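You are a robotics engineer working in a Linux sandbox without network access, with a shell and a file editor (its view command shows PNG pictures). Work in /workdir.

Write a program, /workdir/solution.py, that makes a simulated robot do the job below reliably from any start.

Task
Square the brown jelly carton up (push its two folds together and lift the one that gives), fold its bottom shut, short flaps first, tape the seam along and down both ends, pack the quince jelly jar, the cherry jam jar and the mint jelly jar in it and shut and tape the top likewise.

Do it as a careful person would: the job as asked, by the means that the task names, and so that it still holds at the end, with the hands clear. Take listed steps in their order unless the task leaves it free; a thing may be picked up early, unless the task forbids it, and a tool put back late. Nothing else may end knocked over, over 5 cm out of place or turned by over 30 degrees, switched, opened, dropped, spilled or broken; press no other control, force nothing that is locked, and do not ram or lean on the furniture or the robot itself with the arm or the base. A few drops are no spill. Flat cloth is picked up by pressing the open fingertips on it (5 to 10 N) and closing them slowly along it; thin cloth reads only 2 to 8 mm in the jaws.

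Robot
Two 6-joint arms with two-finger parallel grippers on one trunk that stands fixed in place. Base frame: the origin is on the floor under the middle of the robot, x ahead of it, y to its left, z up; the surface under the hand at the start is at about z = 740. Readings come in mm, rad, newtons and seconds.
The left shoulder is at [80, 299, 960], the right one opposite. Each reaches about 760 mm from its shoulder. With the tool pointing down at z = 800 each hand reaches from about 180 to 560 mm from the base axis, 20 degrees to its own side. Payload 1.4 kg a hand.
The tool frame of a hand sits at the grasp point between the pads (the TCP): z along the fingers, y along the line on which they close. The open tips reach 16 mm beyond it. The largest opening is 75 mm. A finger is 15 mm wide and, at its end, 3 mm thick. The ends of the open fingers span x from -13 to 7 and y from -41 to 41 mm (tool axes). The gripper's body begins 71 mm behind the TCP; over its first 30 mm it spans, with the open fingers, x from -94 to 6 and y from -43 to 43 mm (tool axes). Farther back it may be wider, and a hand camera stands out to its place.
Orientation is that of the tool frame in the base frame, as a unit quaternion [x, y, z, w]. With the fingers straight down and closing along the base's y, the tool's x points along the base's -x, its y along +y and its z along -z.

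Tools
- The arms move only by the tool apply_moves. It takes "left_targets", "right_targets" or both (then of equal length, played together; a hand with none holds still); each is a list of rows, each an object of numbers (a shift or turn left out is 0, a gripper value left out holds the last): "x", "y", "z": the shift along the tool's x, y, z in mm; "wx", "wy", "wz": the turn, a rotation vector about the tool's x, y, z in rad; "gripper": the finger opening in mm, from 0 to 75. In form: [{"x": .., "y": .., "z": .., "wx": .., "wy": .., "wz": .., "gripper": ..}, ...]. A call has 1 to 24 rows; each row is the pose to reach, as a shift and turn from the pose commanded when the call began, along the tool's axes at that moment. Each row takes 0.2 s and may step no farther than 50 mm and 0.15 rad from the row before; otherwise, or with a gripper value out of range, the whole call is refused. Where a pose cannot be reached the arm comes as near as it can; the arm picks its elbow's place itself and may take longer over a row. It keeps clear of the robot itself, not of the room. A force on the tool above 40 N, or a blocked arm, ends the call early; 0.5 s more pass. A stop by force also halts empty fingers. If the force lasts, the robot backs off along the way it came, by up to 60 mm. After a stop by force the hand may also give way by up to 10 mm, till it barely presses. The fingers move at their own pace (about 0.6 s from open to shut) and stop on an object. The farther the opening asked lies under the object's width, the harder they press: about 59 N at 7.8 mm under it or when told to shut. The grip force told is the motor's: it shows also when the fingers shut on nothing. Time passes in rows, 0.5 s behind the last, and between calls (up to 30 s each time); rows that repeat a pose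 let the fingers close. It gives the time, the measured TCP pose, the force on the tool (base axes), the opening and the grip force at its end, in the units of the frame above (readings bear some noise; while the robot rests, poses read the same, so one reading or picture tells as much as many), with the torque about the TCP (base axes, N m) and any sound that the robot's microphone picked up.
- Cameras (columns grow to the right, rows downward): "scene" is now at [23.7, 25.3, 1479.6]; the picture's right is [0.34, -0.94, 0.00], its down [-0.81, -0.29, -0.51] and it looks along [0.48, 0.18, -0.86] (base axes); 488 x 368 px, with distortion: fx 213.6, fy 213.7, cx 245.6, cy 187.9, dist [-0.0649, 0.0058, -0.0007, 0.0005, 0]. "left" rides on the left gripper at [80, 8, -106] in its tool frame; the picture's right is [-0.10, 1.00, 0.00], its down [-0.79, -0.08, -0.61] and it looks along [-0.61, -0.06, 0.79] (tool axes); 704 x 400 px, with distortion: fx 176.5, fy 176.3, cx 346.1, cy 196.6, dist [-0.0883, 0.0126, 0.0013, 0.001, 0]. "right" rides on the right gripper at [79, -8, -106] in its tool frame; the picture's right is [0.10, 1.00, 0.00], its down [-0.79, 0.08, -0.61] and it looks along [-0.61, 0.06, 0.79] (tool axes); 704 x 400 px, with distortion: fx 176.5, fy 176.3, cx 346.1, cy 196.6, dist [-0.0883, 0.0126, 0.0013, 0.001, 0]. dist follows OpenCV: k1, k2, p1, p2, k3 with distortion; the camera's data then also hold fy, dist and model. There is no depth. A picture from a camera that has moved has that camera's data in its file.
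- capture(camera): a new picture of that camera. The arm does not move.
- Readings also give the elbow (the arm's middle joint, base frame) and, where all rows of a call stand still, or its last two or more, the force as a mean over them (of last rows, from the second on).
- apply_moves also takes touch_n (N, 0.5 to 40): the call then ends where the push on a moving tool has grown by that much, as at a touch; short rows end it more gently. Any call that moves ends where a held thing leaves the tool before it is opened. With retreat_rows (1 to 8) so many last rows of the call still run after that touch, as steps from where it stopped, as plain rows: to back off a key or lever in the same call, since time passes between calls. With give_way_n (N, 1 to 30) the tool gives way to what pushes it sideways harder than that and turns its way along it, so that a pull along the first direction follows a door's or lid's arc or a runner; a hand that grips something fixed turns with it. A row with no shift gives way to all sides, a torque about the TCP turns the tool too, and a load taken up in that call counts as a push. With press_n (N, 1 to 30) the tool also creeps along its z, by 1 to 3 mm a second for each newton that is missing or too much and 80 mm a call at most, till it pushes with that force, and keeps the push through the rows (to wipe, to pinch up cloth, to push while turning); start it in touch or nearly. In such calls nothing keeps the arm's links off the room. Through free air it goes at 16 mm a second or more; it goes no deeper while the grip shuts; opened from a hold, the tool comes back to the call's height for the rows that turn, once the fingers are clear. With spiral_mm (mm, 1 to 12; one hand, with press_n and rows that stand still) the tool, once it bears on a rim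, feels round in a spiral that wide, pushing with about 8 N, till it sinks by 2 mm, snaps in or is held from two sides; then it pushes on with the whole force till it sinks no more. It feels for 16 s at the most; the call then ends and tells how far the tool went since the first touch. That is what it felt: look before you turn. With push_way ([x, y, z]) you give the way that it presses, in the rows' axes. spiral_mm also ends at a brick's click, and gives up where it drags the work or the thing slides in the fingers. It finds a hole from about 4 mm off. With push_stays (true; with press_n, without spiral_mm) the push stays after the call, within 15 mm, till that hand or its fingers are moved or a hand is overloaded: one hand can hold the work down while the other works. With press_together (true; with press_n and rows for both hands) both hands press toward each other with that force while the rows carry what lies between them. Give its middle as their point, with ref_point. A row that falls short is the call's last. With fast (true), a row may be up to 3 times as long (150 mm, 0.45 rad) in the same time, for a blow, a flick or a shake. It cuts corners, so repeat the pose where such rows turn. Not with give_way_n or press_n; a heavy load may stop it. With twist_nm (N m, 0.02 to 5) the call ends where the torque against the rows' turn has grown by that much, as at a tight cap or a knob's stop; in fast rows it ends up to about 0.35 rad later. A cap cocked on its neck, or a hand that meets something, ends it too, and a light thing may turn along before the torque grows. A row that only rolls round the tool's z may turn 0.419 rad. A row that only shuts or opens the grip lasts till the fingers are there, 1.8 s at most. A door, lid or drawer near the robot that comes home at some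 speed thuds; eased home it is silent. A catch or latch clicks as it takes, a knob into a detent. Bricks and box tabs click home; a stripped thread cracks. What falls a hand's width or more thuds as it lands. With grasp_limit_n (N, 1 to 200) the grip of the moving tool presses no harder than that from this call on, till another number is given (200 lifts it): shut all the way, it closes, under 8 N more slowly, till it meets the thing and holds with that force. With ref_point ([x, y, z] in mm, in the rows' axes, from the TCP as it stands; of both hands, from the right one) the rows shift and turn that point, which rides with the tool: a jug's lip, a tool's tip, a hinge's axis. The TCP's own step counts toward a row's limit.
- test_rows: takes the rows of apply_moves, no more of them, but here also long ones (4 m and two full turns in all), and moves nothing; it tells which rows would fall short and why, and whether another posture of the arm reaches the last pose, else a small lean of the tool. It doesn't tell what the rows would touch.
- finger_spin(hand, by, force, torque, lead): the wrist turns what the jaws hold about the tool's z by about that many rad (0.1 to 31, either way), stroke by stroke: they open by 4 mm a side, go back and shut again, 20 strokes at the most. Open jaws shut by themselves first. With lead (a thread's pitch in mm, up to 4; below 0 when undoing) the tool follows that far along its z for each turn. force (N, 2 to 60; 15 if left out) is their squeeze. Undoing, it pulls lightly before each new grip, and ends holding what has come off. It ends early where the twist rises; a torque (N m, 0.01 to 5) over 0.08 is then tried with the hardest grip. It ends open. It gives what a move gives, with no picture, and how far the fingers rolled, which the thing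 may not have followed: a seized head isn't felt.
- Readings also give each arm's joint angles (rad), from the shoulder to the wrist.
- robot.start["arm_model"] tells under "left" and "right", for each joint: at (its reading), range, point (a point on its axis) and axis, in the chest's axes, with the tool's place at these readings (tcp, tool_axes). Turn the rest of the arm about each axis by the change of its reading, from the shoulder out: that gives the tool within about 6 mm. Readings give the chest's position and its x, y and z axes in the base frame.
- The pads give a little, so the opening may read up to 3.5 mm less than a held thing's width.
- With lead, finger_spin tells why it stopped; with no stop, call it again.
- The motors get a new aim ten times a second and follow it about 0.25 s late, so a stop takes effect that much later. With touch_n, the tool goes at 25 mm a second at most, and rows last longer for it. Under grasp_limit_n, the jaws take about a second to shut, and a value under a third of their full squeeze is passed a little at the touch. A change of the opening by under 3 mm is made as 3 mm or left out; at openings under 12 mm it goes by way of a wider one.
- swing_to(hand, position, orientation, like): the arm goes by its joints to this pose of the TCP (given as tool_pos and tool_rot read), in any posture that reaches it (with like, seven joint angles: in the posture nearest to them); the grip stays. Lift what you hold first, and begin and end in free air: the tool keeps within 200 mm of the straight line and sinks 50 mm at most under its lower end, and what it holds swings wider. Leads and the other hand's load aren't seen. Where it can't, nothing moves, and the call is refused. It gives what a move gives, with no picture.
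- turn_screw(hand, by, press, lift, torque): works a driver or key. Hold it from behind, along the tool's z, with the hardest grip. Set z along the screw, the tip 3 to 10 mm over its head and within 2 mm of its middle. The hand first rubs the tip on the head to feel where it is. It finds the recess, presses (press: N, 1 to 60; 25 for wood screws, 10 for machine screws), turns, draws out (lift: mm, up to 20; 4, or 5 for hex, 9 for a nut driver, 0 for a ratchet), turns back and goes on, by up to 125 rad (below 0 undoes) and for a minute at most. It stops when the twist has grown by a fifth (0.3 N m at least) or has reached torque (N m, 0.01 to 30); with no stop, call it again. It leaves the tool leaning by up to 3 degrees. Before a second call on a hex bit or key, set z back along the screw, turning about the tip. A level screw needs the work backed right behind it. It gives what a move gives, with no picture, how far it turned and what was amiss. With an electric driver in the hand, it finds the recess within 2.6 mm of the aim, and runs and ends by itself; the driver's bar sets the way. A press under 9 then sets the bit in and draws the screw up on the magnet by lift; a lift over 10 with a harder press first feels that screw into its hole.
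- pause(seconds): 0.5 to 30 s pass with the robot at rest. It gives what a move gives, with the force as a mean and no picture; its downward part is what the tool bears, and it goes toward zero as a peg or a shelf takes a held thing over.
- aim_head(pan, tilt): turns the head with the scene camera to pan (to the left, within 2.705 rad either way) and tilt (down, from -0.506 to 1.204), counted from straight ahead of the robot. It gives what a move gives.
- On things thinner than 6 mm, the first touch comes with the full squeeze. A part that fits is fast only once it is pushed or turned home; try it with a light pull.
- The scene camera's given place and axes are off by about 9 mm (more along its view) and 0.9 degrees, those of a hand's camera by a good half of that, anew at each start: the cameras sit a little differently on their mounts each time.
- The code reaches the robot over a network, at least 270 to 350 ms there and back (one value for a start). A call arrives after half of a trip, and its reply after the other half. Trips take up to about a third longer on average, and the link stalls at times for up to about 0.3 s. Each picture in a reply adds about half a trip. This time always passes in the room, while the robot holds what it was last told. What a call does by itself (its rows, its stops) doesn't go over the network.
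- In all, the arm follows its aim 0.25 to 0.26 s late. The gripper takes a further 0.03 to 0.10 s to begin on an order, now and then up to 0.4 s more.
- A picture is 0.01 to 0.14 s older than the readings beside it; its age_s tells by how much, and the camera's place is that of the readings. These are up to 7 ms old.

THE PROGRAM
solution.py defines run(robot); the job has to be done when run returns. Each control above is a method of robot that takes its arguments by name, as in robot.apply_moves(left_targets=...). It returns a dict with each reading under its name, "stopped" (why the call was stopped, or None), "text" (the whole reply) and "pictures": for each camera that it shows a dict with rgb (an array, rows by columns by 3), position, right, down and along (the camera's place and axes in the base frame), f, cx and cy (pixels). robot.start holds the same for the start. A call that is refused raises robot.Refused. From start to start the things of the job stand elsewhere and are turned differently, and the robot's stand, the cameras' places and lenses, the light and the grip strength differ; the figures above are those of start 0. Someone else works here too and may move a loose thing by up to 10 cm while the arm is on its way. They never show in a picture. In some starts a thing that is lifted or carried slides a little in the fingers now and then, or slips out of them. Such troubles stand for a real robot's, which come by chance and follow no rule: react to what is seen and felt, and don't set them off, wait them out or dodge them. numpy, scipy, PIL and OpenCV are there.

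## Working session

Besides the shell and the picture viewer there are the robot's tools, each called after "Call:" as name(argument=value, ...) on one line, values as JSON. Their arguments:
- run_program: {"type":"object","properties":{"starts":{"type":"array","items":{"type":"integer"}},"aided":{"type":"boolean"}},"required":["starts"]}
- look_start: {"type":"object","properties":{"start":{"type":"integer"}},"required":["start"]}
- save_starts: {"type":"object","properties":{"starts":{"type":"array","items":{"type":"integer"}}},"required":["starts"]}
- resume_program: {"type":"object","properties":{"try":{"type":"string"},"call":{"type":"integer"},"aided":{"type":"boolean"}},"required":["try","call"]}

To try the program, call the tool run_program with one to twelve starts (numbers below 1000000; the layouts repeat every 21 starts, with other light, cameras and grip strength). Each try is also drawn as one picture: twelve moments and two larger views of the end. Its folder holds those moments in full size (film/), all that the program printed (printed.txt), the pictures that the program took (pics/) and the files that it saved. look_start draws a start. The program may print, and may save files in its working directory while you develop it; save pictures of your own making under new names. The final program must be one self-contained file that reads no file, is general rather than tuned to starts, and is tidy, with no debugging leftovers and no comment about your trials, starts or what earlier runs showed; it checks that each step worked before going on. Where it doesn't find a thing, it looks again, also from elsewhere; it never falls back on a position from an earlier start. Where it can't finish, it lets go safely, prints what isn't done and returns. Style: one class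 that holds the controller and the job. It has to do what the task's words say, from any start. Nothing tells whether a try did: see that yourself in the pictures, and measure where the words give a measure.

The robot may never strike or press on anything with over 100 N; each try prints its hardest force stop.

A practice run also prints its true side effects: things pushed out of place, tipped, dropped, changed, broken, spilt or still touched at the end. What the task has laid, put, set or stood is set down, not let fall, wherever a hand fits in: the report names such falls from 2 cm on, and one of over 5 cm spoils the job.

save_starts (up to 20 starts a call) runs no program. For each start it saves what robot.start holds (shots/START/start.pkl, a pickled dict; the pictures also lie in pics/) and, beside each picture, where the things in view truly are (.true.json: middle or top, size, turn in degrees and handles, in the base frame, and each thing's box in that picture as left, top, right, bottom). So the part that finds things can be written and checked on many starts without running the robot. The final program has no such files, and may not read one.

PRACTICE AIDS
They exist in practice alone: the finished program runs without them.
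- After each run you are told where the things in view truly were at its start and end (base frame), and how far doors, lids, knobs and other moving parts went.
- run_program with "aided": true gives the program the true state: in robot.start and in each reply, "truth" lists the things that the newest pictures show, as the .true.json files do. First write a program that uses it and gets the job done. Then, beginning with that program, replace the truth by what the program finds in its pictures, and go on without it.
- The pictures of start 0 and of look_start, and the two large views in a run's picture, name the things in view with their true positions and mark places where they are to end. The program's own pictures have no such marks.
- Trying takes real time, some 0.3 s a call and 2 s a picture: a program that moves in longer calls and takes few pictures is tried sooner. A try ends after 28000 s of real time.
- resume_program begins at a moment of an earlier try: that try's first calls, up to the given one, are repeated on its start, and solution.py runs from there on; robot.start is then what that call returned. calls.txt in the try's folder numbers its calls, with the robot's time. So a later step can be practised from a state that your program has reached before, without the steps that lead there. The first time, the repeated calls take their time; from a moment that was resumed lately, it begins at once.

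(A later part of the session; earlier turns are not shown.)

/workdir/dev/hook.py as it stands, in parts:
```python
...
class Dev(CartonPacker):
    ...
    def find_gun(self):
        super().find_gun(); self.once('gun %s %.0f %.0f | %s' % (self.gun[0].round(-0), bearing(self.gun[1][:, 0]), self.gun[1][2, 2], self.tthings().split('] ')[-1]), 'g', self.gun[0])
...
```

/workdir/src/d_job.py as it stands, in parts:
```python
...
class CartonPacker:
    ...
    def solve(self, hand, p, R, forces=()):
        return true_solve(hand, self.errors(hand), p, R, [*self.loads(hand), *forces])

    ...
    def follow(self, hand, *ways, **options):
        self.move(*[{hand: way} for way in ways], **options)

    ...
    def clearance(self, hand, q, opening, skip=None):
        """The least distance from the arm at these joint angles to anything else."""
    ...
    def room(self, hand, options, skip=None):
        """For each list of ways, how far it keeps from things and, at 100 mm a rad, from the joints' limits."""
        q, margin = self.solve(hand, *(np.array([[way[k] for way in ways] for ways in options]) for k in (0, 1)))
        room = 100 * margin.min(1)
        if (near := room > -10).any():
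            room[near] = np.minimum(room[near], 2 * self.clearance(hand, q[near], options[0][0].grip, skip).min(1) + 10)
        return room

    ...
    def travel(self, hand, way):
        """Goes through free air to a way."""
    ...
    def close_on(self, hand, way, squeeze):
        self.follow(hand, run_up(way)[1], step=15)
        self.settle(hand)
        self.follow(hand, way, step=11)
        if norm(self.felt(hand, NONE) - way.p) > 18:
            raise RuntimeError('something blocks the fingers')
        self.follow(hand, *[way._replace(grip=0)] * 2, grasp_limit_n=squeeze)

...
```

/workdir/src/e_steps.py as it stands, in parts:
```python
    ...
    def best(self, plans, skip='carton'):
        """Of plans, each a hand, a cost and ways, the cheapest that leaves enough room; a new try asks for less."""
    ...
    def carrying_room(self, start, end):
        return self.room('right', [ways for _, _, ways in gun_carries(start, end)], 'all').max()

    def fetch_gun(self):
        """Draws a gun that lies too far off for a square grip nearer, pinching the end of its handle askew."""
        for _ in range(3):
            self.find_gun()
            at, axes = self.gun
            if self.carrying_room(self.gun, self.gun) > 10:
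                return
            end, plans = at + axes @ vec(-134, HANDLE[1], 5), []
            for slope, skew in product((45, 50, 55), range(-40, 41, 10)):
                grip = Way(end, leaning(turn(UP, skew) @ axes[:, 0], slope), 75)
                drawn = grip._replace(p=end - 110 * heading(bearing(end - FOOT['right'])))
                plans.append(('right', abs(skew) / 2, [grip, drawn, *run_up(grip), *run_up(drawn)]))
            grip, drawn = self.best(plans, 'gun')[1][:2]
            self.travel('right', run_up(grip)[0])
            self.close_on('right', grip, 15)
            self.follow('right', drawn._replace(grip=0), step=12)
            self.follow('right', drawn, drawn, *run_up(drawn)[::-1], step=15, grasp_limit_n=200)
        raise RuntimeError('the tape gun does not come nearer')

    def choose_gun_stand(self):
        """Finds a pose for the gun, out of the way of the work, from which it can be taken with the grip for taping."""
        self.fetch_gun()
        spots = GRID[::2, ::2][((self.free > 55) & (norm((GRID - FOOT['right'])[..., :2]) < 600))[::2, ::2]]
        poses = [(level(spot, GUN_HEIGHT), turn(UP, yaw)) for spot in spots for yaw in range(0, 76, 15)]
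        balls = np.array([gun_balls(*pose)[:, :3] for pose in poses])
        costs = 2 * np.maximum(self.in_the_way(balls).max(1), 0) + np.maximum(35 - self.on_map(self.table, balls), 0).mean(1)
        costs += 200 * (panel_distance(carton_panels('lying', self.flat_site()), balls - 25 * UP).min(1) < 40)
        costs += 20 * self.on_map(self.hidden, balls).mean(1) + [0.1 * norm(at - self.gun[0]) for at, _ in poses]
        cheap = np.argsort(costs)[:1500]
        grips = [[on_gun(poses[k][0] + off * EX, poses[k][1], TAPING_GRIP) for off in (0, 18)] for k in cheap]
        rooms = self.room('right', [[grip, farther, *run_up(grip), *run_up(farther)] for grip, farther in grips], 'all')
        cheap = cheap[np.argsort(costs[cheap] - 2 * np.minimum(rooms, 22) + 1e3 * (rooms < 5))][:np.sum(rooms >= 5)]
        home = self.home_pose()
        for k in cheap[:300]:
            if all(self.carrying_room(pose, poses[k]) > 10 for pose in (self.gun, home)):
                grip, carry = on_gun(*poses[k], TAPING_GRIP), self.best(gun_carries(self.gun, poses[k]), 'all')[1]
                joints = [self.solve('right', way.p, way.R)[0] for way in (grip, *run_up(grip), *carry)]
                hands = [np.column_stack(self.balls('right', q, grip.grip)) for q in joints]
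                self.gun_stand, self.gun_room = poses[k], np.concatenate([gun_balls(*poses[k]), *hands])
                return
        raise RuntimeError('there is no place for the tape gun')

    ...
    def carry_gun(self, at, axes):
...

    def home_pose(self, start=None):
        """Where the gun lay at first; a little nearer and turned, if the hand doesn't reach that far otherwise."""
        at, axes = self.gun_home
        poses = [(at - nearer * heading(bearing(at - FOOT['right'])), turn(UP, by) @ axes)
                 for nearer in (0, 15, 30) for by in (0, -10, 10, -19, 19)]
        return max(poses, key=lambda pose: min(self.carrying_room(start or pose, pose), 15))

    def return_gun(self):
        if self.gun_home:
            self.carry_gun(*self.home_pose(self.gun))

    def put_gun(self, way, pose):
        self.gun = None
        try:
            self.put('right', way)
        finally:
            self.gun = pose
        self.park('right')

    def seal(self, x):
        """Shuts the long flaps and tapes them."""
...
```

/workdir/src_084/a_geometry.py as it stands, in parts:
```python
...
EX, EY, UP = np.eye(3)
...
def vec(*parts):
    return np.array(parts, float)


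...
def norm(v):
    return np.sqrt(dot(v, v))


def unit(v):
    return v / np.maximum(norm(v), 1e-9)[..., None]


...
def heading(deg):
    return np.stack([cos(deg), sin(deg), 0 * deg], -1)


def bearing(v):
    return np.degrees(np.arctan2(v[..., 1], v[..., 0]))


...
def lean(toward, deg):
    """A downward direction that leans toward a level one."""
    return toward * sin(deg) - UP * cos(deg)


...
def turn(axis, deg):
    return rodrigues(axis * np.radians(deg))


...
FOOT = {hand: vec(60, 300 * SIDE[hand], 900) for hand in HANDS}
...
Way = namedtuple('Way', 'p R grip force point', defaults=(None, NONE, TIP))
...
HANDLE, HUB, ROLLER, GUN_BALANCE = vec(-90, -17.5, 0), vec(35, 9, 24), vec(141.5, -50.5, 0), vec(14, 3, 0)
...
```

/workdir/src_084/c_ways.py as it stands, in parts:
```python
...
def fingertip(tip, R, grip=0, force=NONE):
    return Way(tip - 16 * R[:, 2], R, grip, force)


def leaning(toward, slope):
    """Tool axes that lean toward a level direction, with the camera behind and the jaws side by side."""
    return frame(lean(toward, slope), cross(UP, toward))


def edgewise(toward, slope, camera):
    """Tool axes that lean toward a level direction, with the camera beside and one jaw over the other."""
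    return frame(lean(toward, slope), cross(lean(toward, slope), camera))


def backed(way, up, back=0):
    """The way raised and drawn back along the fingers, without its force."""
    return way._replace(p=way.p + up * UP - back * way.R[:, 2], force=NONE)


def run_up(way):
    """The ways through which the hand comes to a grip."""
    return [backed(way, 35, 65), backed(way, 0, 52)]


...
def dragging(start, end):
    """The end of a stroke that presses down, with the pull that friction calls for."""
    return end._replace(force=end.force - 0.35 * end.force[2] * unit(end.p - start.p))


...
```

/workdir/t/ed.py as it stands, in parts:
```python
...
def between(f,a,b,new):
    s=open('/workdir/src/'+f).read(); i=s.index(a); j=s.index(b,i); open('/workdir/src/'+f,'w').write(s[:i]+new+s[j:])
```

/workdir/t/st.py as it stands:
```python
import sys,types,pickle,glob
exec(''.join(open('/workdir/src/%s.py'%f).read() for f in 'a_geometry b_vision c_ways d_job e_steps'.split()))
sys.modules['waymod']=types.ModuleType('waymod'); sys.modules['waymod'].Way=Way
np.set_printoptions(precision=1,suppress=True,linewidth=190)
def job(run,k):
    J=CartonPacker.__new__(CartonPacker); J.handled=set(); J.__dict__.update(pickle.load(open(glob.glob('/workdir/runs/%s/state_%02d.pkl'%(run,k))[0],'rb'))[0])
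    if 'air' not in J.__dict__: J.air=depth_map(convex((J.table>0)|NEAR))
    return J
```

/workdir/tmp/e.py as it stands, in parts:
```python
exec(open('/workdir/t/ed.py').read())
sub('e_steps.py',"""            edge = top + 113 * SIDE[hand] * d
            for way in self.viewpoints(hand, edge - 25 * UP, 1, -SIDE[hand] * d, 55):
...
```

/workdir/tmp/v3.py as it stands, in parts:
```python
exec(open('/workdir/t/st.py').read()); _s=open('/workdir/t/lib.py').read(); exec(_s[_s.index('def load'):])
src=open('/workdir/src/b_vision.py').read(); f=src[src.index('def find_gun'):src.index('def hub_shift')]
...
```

View /workdir/tmp/m.png

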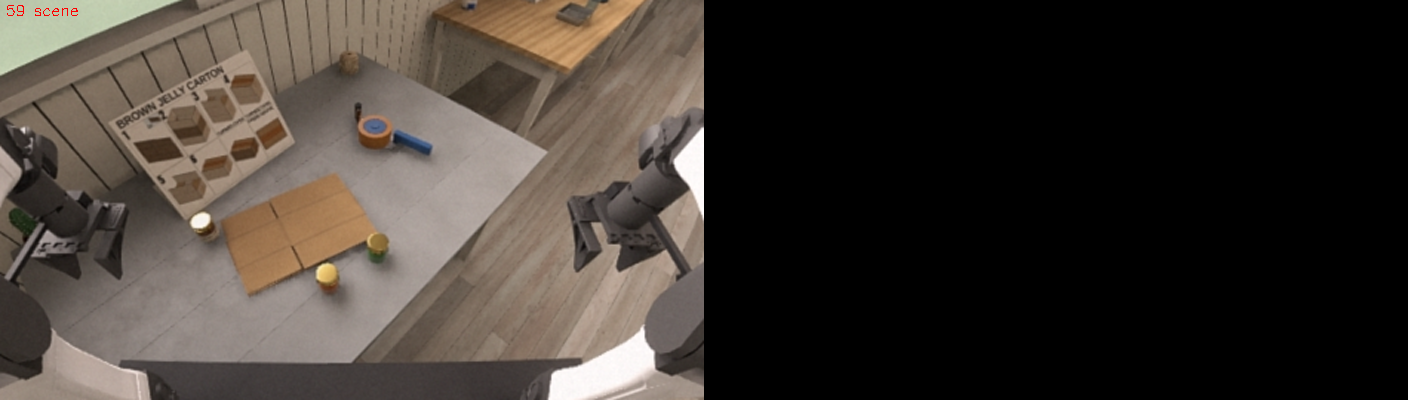

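```bash
cd /workdir; cat > tmp/r.py <<'E'
exec(open('/workdir/t/st.py').read())
J=job('083_start115',3); J.tries=0
at,A=J.gun; print(at,bearing(A[:,0]))
for x,y in ((-146,-17.5),(-146,-12),(-140,-12)):
  tip=at+A@vec(x,y,14); out=bearing(tip-FOOT['right']); print(tip,norm((tip-FOOT['right'])[:2]))
  for slope in (70,65,60,55,50):
    row=[]
    for cam in (1,-1):
      for skew in (-20,-10,0,10,20):
        w=fingertip(tip,edgewise(heading(out+skew),slope,cam*EY),0,-5*UP)
        q,m=J.solve('right',w.p,w.R); row.append('%4.0f/%3.0f'%(100*m,J.clearance('right',q,0,'gun')))
    print(slope,' '.join(row))
print(lean(EX,70))
for d,by in ((45,-25),(40,-20),(45,-20),(30,-25)):
    p=(at-d*heading(bearing(at-FOOT['right'])),turn(UP,by)@A); print(d,by,J.carrying_room(p,p))
    end=p[0]+p[1]@vec(-134,HANDLE[1],5)
    print('  pinch',norm((end-FOOT['right'])[:2]),max(J.room('right',[[g,*run_up(g)]],'gun')[0] for slope,skew in product((45,50,55),range(-40,41,10)) for g in [Way(end,leaning(turn(UP,skew)@p[1][:,0],slope),75)]))
for d in (50,60,70,80,90):
    p=(at-d*heading(bearing(at-FOOT['right'])),turn(UP,-22)@A); print(d,J.carrying_room(p,p))
E
python3 tmp/r.py
```

```text
[ 878.8 -120.8  769. ] 57.0
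[ 813.9 -252.8  783. ] 755.4207392573667
70   22/ 23   23/ 20   18/ 18    5/ 15  -18/ 16  -20/ 18   -1/ 17   17/ 19   23/ 22   22/ 25
65   16/ 32   18/ 29   13/ 26   -4/ 23  -22/ 23  -24/ 25   -6/ 26   11/ 28   17/ 31   16/ 34
60    7/ 38   10/ 37   -0/ 34  -12/ 32  -29/ 30  -31/ 32  -13/ 34   -2/ 36    8/ 38    6/ 38
55   -9/ 39   -6/ 39  -10/ 39  -21/ 39  -37/ 36  -40/ 39  -23/ 39  -13/ 39   -8/ 39  -11/ 39
50  -23/ 39  -20/ 39  -23/ 39  -33/ 39  -48/ 40  -51/ 40  -35/ 39  -26/ 39  -22/ 39  -25/ 39
[ 809.3 -249.8  783. ] 751.0113870122523
70   27/ 23   28/ 20   22/ 18    9/ 15  -14/ 15  -15/ 17    8/ 17   21/ 19   27/ 22   26/ 25
65   21/ 32   22/ 29   17/ 26   -0/ 23  -18/ 22  -20/ 25   -2/ 25   16/ 28   21/ 31   20/ 34
60   12/ 38   14/ 37    9/ 34   -7/ 31  -24/ 29  -27/ 32   -9/ 34    8/ 36   13/ 38   10/ 38
55   -4/ 39   -2/ 38   -6/ 38  -17/ 39  -33/ 36  -36/ 39  -19/ 39   -8/ 39   -4/ 39   -7/ 39
50  -18/ 39  -15/ 39  -19/ 39  -28/ 39  -43/ 40  -47/ 40  -31/ 39  -21/ 39  -18/ 39  -21/ 39
[ 812.6 -244.8  783. ] 754.6235286199249
70   23/ 22   24/ 20   18/ 17    6/ 15  -18/ 15  -19/ 18   -0/ 17   18/ 20   24/ 22   23/ 25
65   17/ 32   19/ 29   13/ 26   -4/ 23  -22/ 22  -23/ 25   -5/ 26   12/ 28   18/ 31   16/ 34
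60    8/ 38   11/ 37    6/ 34  -11/ 31  -28/ 29  -30/ 32  -13/ 34   -1/ 36    9/ 38    7/ 38
55   -8/ 39   -5/ 39  -10/ 39  -20/ 39  -36/ 36  -39/ 39  -23/ 39  -12/ 39   -8/ 39  -10/ 39
50  -22/ 39  -19/ 39  -22/ 39  -32/ 39  -47/ 40  -50/ 40  -35/ 39  -25/ 39  -21/ 39  -25/ 39
[ 0.9  0.  -0.3]
45 -25 -20.902148802749252
  pinch 675.6659994355796 20.877264993446943
40 -20 -38.480546237902104
  pinch 687.4394004237961 20.470306649102668
45 -20 -33.57365630015636
  pinch 682.4669516740762 20.468722072122546
30 -25 -35.70825022056488
  pinch 690.6049744334856 20.470472011541915
50 -23.330101593120844
60 -13.500894779696978
70 -3.6777877339881115
80 11.138888520537819
90 20.94877869175616
```

```bash
cd /workdir; cat > tmp/e1.py <<'E'
exec(open('/workdir/t/ed.py').read())
between('e_steps.py',"    def fetch_gun(self):","    def choose_gun_stand(self):",'''    def slide_gun(self, shift):
        """Slides the gun where it lies too far off for a square grip, pinching the end of its handle askew."""
        at, axes = self.gun
        plans = []
        for slope, skew in product((45, 50, 55), range(-40, 41, 10)):
            grip = Way(at + axes @ vec(-134, HANDLE[1], 5), leaning(turn(UP, skew) @ axes[:, 0], slope), 75)
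            end = grip._replace(p=grip.p + shift)
            plans.append(('right', abs(skew) / 2, [grip, end, *run_up(grip), *run_up(end)]))
        grip, end = self.best(plans, 'gun')[1][:2]
        self.travel('right', run_up(grip)[0])
        self.close_on('right', grip, 15)
        self.follow('right', end._replace(grip=0), step=12)
        self.follow('right', end, end, *run_up(end)[::-1], step=15, grasp_limit_n=200)

    def coax_gun(self, inward):
        """Draws the gun under one fingertip, with the arm stretched to the very end of its handle."""
        at, axes = self.gun
        tip, plans = at + axes @ vec(-145, HANDLE[1], 14), []
        for slope, side in product((56, 60, 64), (1, -1)):
            way = fingertip(tip, edgewise(turn(UP, -14 * side) @ -inward, slope, side * EY), 0, -7 * UP)
            plans.append(('right', 1.5 * slope, [way, way._replace(p=way.p + 90 * inward - 12 * UP), backed(way, 25, 15)]))
        way, end, above = self.best(plans, 'gun')[1]
        self.travel('right', above)
        self.follow('right', backed(way, 10), backed(way, 0), way, step=6)
        self.follow('right', dragging(way, end), end, backed(end, 0), backed(end, 45), step=10)

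    def fetch_gun(self):
        for _ in range(5):
            self.find_gun()
            if self.carrying_room(self.gun, self.gun) > 10:
                return
            handle = self.gun[0] + self.gun[1] @ vec(-134, HANDLE[1], 0)
            inward = heading(bearing(FOOT['right'] - handle))
            if norm((FOOT['right'] - handle)[:2]) < 712:
                self.slide_gun(110 * inward)
            else:
                self.coax_gun(inward)
        raise RuntimeError('the tape gun does not come nearer')

''')
between('e_steps.py',"    def home_pose(self","    def put_gun(self",'''    def home_pose(self, start=None):
        """Where the gun lay at first; a little turned and back along its handle, if the hand doesn't reach that far."""
        at, axes = self.gun_home
        poses = [(at - back * R[:, 0], R) for back in (0, 15, 30, 60, 90, 120)
                 for R in [turn(UP, by) @ axes for by in (0, -10, 10, -19, 19)]]
        return max(poses, key=lambda pose: min(self.carrying_room(start or pose, pose), 15))

    def return_gun(self):
        if not self.gun_home:
            return
        self.carry_gun(*self.home_pose(self.gun))
        for _ in range(3):
            miss = self.gun_home[0] - self.gun[0]
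            if norm(miss) < 40:
                return
            self.slide_gun(miss - 28 * unit(miss))
            self.find_gun()
        raise RuntimeError('the tape gun does not go back to its place')

''')
E
python3 tmp/e1.py; cat > tmp/r.py <<'E'
exec(open('/workdir/t/st.py').read())
J=job('083_start115',3); J.tries=0
at,A=J.gun; h=J.home_pose(); print(h[0],bearing(h[1][:,0]),J.carrying_room(h,h))
for d in (120,60,40,30,25,20,10):
    p=(at-d*h[1][:,0],h[1])
    end=p[0]+p[1]@vec(-134,HANDLE[1],5)
    print(d,'  pinch',norm((end-FOOT['right'])[:2]),max(J.room('right',[[g,*run_up(g)]],'gun')[0] for slope,skew in product((45,50,55),range(-40,41,10)) for g in [Way(end,leaning(turn(UP,skew)@p[1][:,0],slope),75)]))
J=job('083_start107',4); h=J.home_pose(); print(J.gun_home[0],h[0],bearing(h[1][:,0]),J.carrying_room(h,h)); J.fetch_gun=lambda:None; J.choose_gun_stand(); print(J.gun_stand[0])
E
python3 tmp/r.py; sed -n 60,165p dev/hook.py
```

```text
[ 784.2 -194.7  769. ] 38.0 16.27206792582183
120   pinch 629.4690533282919 50.515645277769984
60   pinch 678.2435036185908 20.469451757455317
40   pinch 694.8922486508897 17.717073142626816
30   pinch 703.282113203673 9.36530559783074
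25   pinch 707.4927402530652 5.1697816502443175
20   pinch 711.7135830299702 -4.038458355184275
10   pinch 720.1851968670923 -12.491998106937672
[800.6 -51.6 769. ] [776.9 -70.1 769. ] 38.0 27.44061637080523
[ 620. -260.  769.]
class Dev(CartonPacker):
    heard = ""
    verbose = False
    def tr(self):
        t = true_state(self.robot.truth, self.carton[2])
        return 'true %s %.1f open %.0f tilt %.0f %s' % t if t else ''
    def tthings(self):
        return ' '.join('%s%s%s' % (t['name'].split()[0][:4], np.array(t['centre']).astype(int), ('t%d' % t['tilt'] if t.get('tilt') else '') + ('y%d' % t['yaw'] if 'gun' in t['name'] else '')) for t in self.robot.truth if 'jar' in t['name'] or 'gun' in t['name'])
    def once(self, text, key, value):
        old = SEEN.get(key); SEEN[key] = value
        if old is None or len(old) != len(value) or len(value) and np.abs(old - value).max() > 3: LOG('  #%d' % self.robot.n, text)
    def measure(self, view):
        f = super().measure(view)
        self.once('measure %s %.2f %s %s | %s' % (view.name, f[0], f[1], f[2][:4], self.tr()), 'm', np.r_[f[2][:4], 25 * f[0]]); return f
    def pop_open(self):
        fit = self.fit
        def logged(*a):
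            f = fit(*a); LOG('  fit %.2f' % f[0], f[2][:4]); return f
        self.fit = logged
        try: super().pop_open()
        finally: del self.fit
    def count_as_packed(self, *a):
        r = super().count_as_packed(*a); LOG('  packed', r, self.packed, self.tthings()); return r
    def read_flaps(self, *a):
        f = super().read_flaps(*a); LOG('  flaps', f, self.tr()); return f
    def find_jars(self):
        super().find_jars(); self.once('jars ' + ' '.join('%s%s' % (k[:4], v[:2]) for k, v in self.jars.items()) + ' | ' + self.tthings(), 'j', np.ravel(list(self.jars.values())))
    def find_fallen_jar(self, views, standing):
        f = super().find_fallen_jar(views, standing)
        if f: LOG('  #%d fallen' % self.robot.n, len(views), len(standing), f.at, '%.0f' % bearing(f.axis), f.sure, '|', self.tthings())
        return f
    def find_gun(self):
        super().find_gun(); self.once('gun %s %.0f %.0f | %s' % (self.gun[0].round(-0), bearing(self.gun[1][:, 0]), self.gun[1][2, 2], self.tthings().split('] ')[-1]), 'g', self.gun[0])
    def pick(self, hand, way, *a):
        LOG('  #%d pick' % self.robot.n, hand, way.p, 'z', way.R[:, 2].round(2).tolist(), '|', self.tthings())
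        super().pick(hand, way, *a); LOG('    width', self.opening(hand))
    def release(self, hand, way):
        LOG('  #%d release' % self.robot.n, hand, way.p, 'width', self.opening(hand)); super().release(hand, way)
    def route(self, hand, start, end, opening):
        t = time.process_time(); r = super().route(hand, start, end, opening)
        if len(r) > 2 or time.process_time() - t > 1: LOG('  route', hand, len(r), '%.1fs' % (time.process_time() - t), chain(hand, end)[0])
        return r
    def aim(self, hand, q, forces=()):
        m = np.minimum(q - LOWER, UPPER - q)
        if m.min() < self.worst[0]: self.worst = (m.min(), hand, m.argmin(), chain(hand, q)[0])
        return super().aim(hand, q, forces)
    def play(self, tracks, **o):
        if self.worst[0] < 0: LOG('  LIMIT %.2f' % self.worst[0], *self.worst[1:])
        self.worst = (9,)
        super().play(tracks, **o)
        if self.verbose: LOG('    #%d' % self.robot.n, *['%s %s lag %s' % (h[0], self.goal[h].p.round(), (self.felt(h) - self.goal[h].p - self.goal[h].R @ TIP).round()) for h in tracks], self.tr())
    def withdraw(self):
        try: super().withdraw()
        except Exception as e:
            LOG('WITHDRAW FAILED', e); raise
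    def survey(self):
        super().survey(); LOG('  site', self.site)
        cv2.imwrite('map.png', np.dstack([np.minimum(self.table, 255), np.minimum(self.free * 2, 255), 255 * (self.table > 0)]).astype(np.uint8)[::-1, ::-1])
    def work(self, first=0, last=99):
        self.worst = (9,); self.first = first; self.last = last; self.index = first - 1
        for words, *step in self.steps():
            trouble = self.attempt(*step)
            if trouble: print('Not done', words, trouble); break
    def steps(self):
        return super().steps()[self.first:self.last]
    def attempt(self, step, *a):
        self.index += 1
        pickle.dump(({k: v for k, v in self.__dict__.items() if k != 'robot'}, self.robot.n), open('state_%02d.pkl' % self.index, 'wb'))
        LOG('== %d %s call %d t=%.0f cpu=%.0f' % (self.index, CartonPacker.steps(self)[self.index][0], self.robot.n, self.reading['clock'], time.process_time()))
        self.verbose = self.index in VERBOSE
        return super().attempt(self.logged(step), *a)
    def logged(self, step):
        def f(*a):
            try: step(*a)
            except Exception as e:
                LOG('TROUBLE #%d' % self.robot.n, str(e)[:200], ['%s:%d' % (f.name, f.lineno) for f in traceback.extract_tb(sys.exc_info()[2])][1:]); raise
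        return f


def run(robot):
    global LOGF
    LOGF = open('log.txt', 'w')
    job = Dev(Rec(robot)) if not RESUME else Dev.__new__(Dev)
    first = 0
    if RESUME:
        job.robot = Rec(robot); first = RESUME[-1]
        state, job.robot.n = pickle.load(open(glob.glob('/workdir/runs/%s*start%d/state_%02d.pkl' % (RESUME[0], START, RESUME[1]))[0], 'rb'))
        job.handled = set(); job.casts = dict.fromkeys(('scene', *HANDS), 0.05); job.__dict__.update(state)
        for k in ('table', 'free', 'hidden'):
            a = getattr(job, k)
            if a is not None and a.shape == (161, 161): setattr(job, k, np.pad(a[30:150], ((0, 0), (20, 20)), 'edge'))
        if isinstance(job.packed, list): job.packed = {n: vec(*SLOTS[n][:2]) for n in job.packed}
    try:
        job.worst = (9,)
        if PRE: exec(PRE)
        job.work(first, LAST)
    except Exception:
        LOG(traceback.format_exc()); raise
    job.index += 1
    pickle.dump(({k: v for k, v in job.__dict__.items() if k != 'robot'}, job.robot.n), open('state_%02d.pkl' % job.index, 'wb'))
    LOG('== END call %d t=%.0f' % (job.robot.n, job.reading['clock']))


NOTE = LOG; PRE = ''
```

```bash
cd /workdir && wc -l src/*.py && cat build.sh && ls t/ && ls runs | tail -20
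```

```text
   281 src/a_geometry.py
   440 src/b_vision.py
   101 src/c_ways.py
   552 src/d_job.py
   761 src/e_steps.py
  2135 total
#!/bin/bash
# build.sh final | build.sh dev "LAST=5; RESUME=('063_start6',3); VERBOSE=(6,)"
cd /workdir; cat src/a_geometry.py src/b_vision.py src/c_ways.py src/d_job.py src/e_steps.py > solution.py
if [ "$1" = dev ]; then cat dev/hook.py >> solution.py; echo "LAST=99; RESUME=None; VERBOSE=(); $2" >> solution.py; fi
python3 -m py_compile solution.py; wc -l solution.py
b1.py
b2.py
ba.py
ba2.py
ba3.py
ba4.py
ba5.py
c.py
c1.py
cal.py
dry.py
dry2.py
dry3.py
dry4.py
dryall.py
e1.py
e2.py
e3.py
ed.py
f14.py
g1.py
g2.py
g3.py
j1.py
j2.py
j5.py
j6.py
k1.py
k2.py
l1.py
legs.py
lib.py
m1.py
m2.py
new.py
o1.py
p1.py
pop.py
pop.sh
q1.py
q2.py
q3.py
roll.py
roll2.py
s1.py
s2.py
s3.py
s4.py
s5.py
st.py
sum.sh
t1.py
t10.py
t2.py
t3.py
t4.py
t5.py
t6.py
t7.py
t8.py
t9.py
tip.py
tip2.py
tp.py
tq.py
tr.py
tr2.py
tr3.py
v2.py
y1.py
y2.py
y3.py
y4.py
y5.py
z.py
083_start104
083_start105
083_start107
083_start115
083_start116
083_start97
083_start98
083_start99
084_start117
084_start118
084_start125
084_start128
084_start129
084_start130
084_start131
084_start132
084_start133
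084_start134
084_start135
084_start137
```

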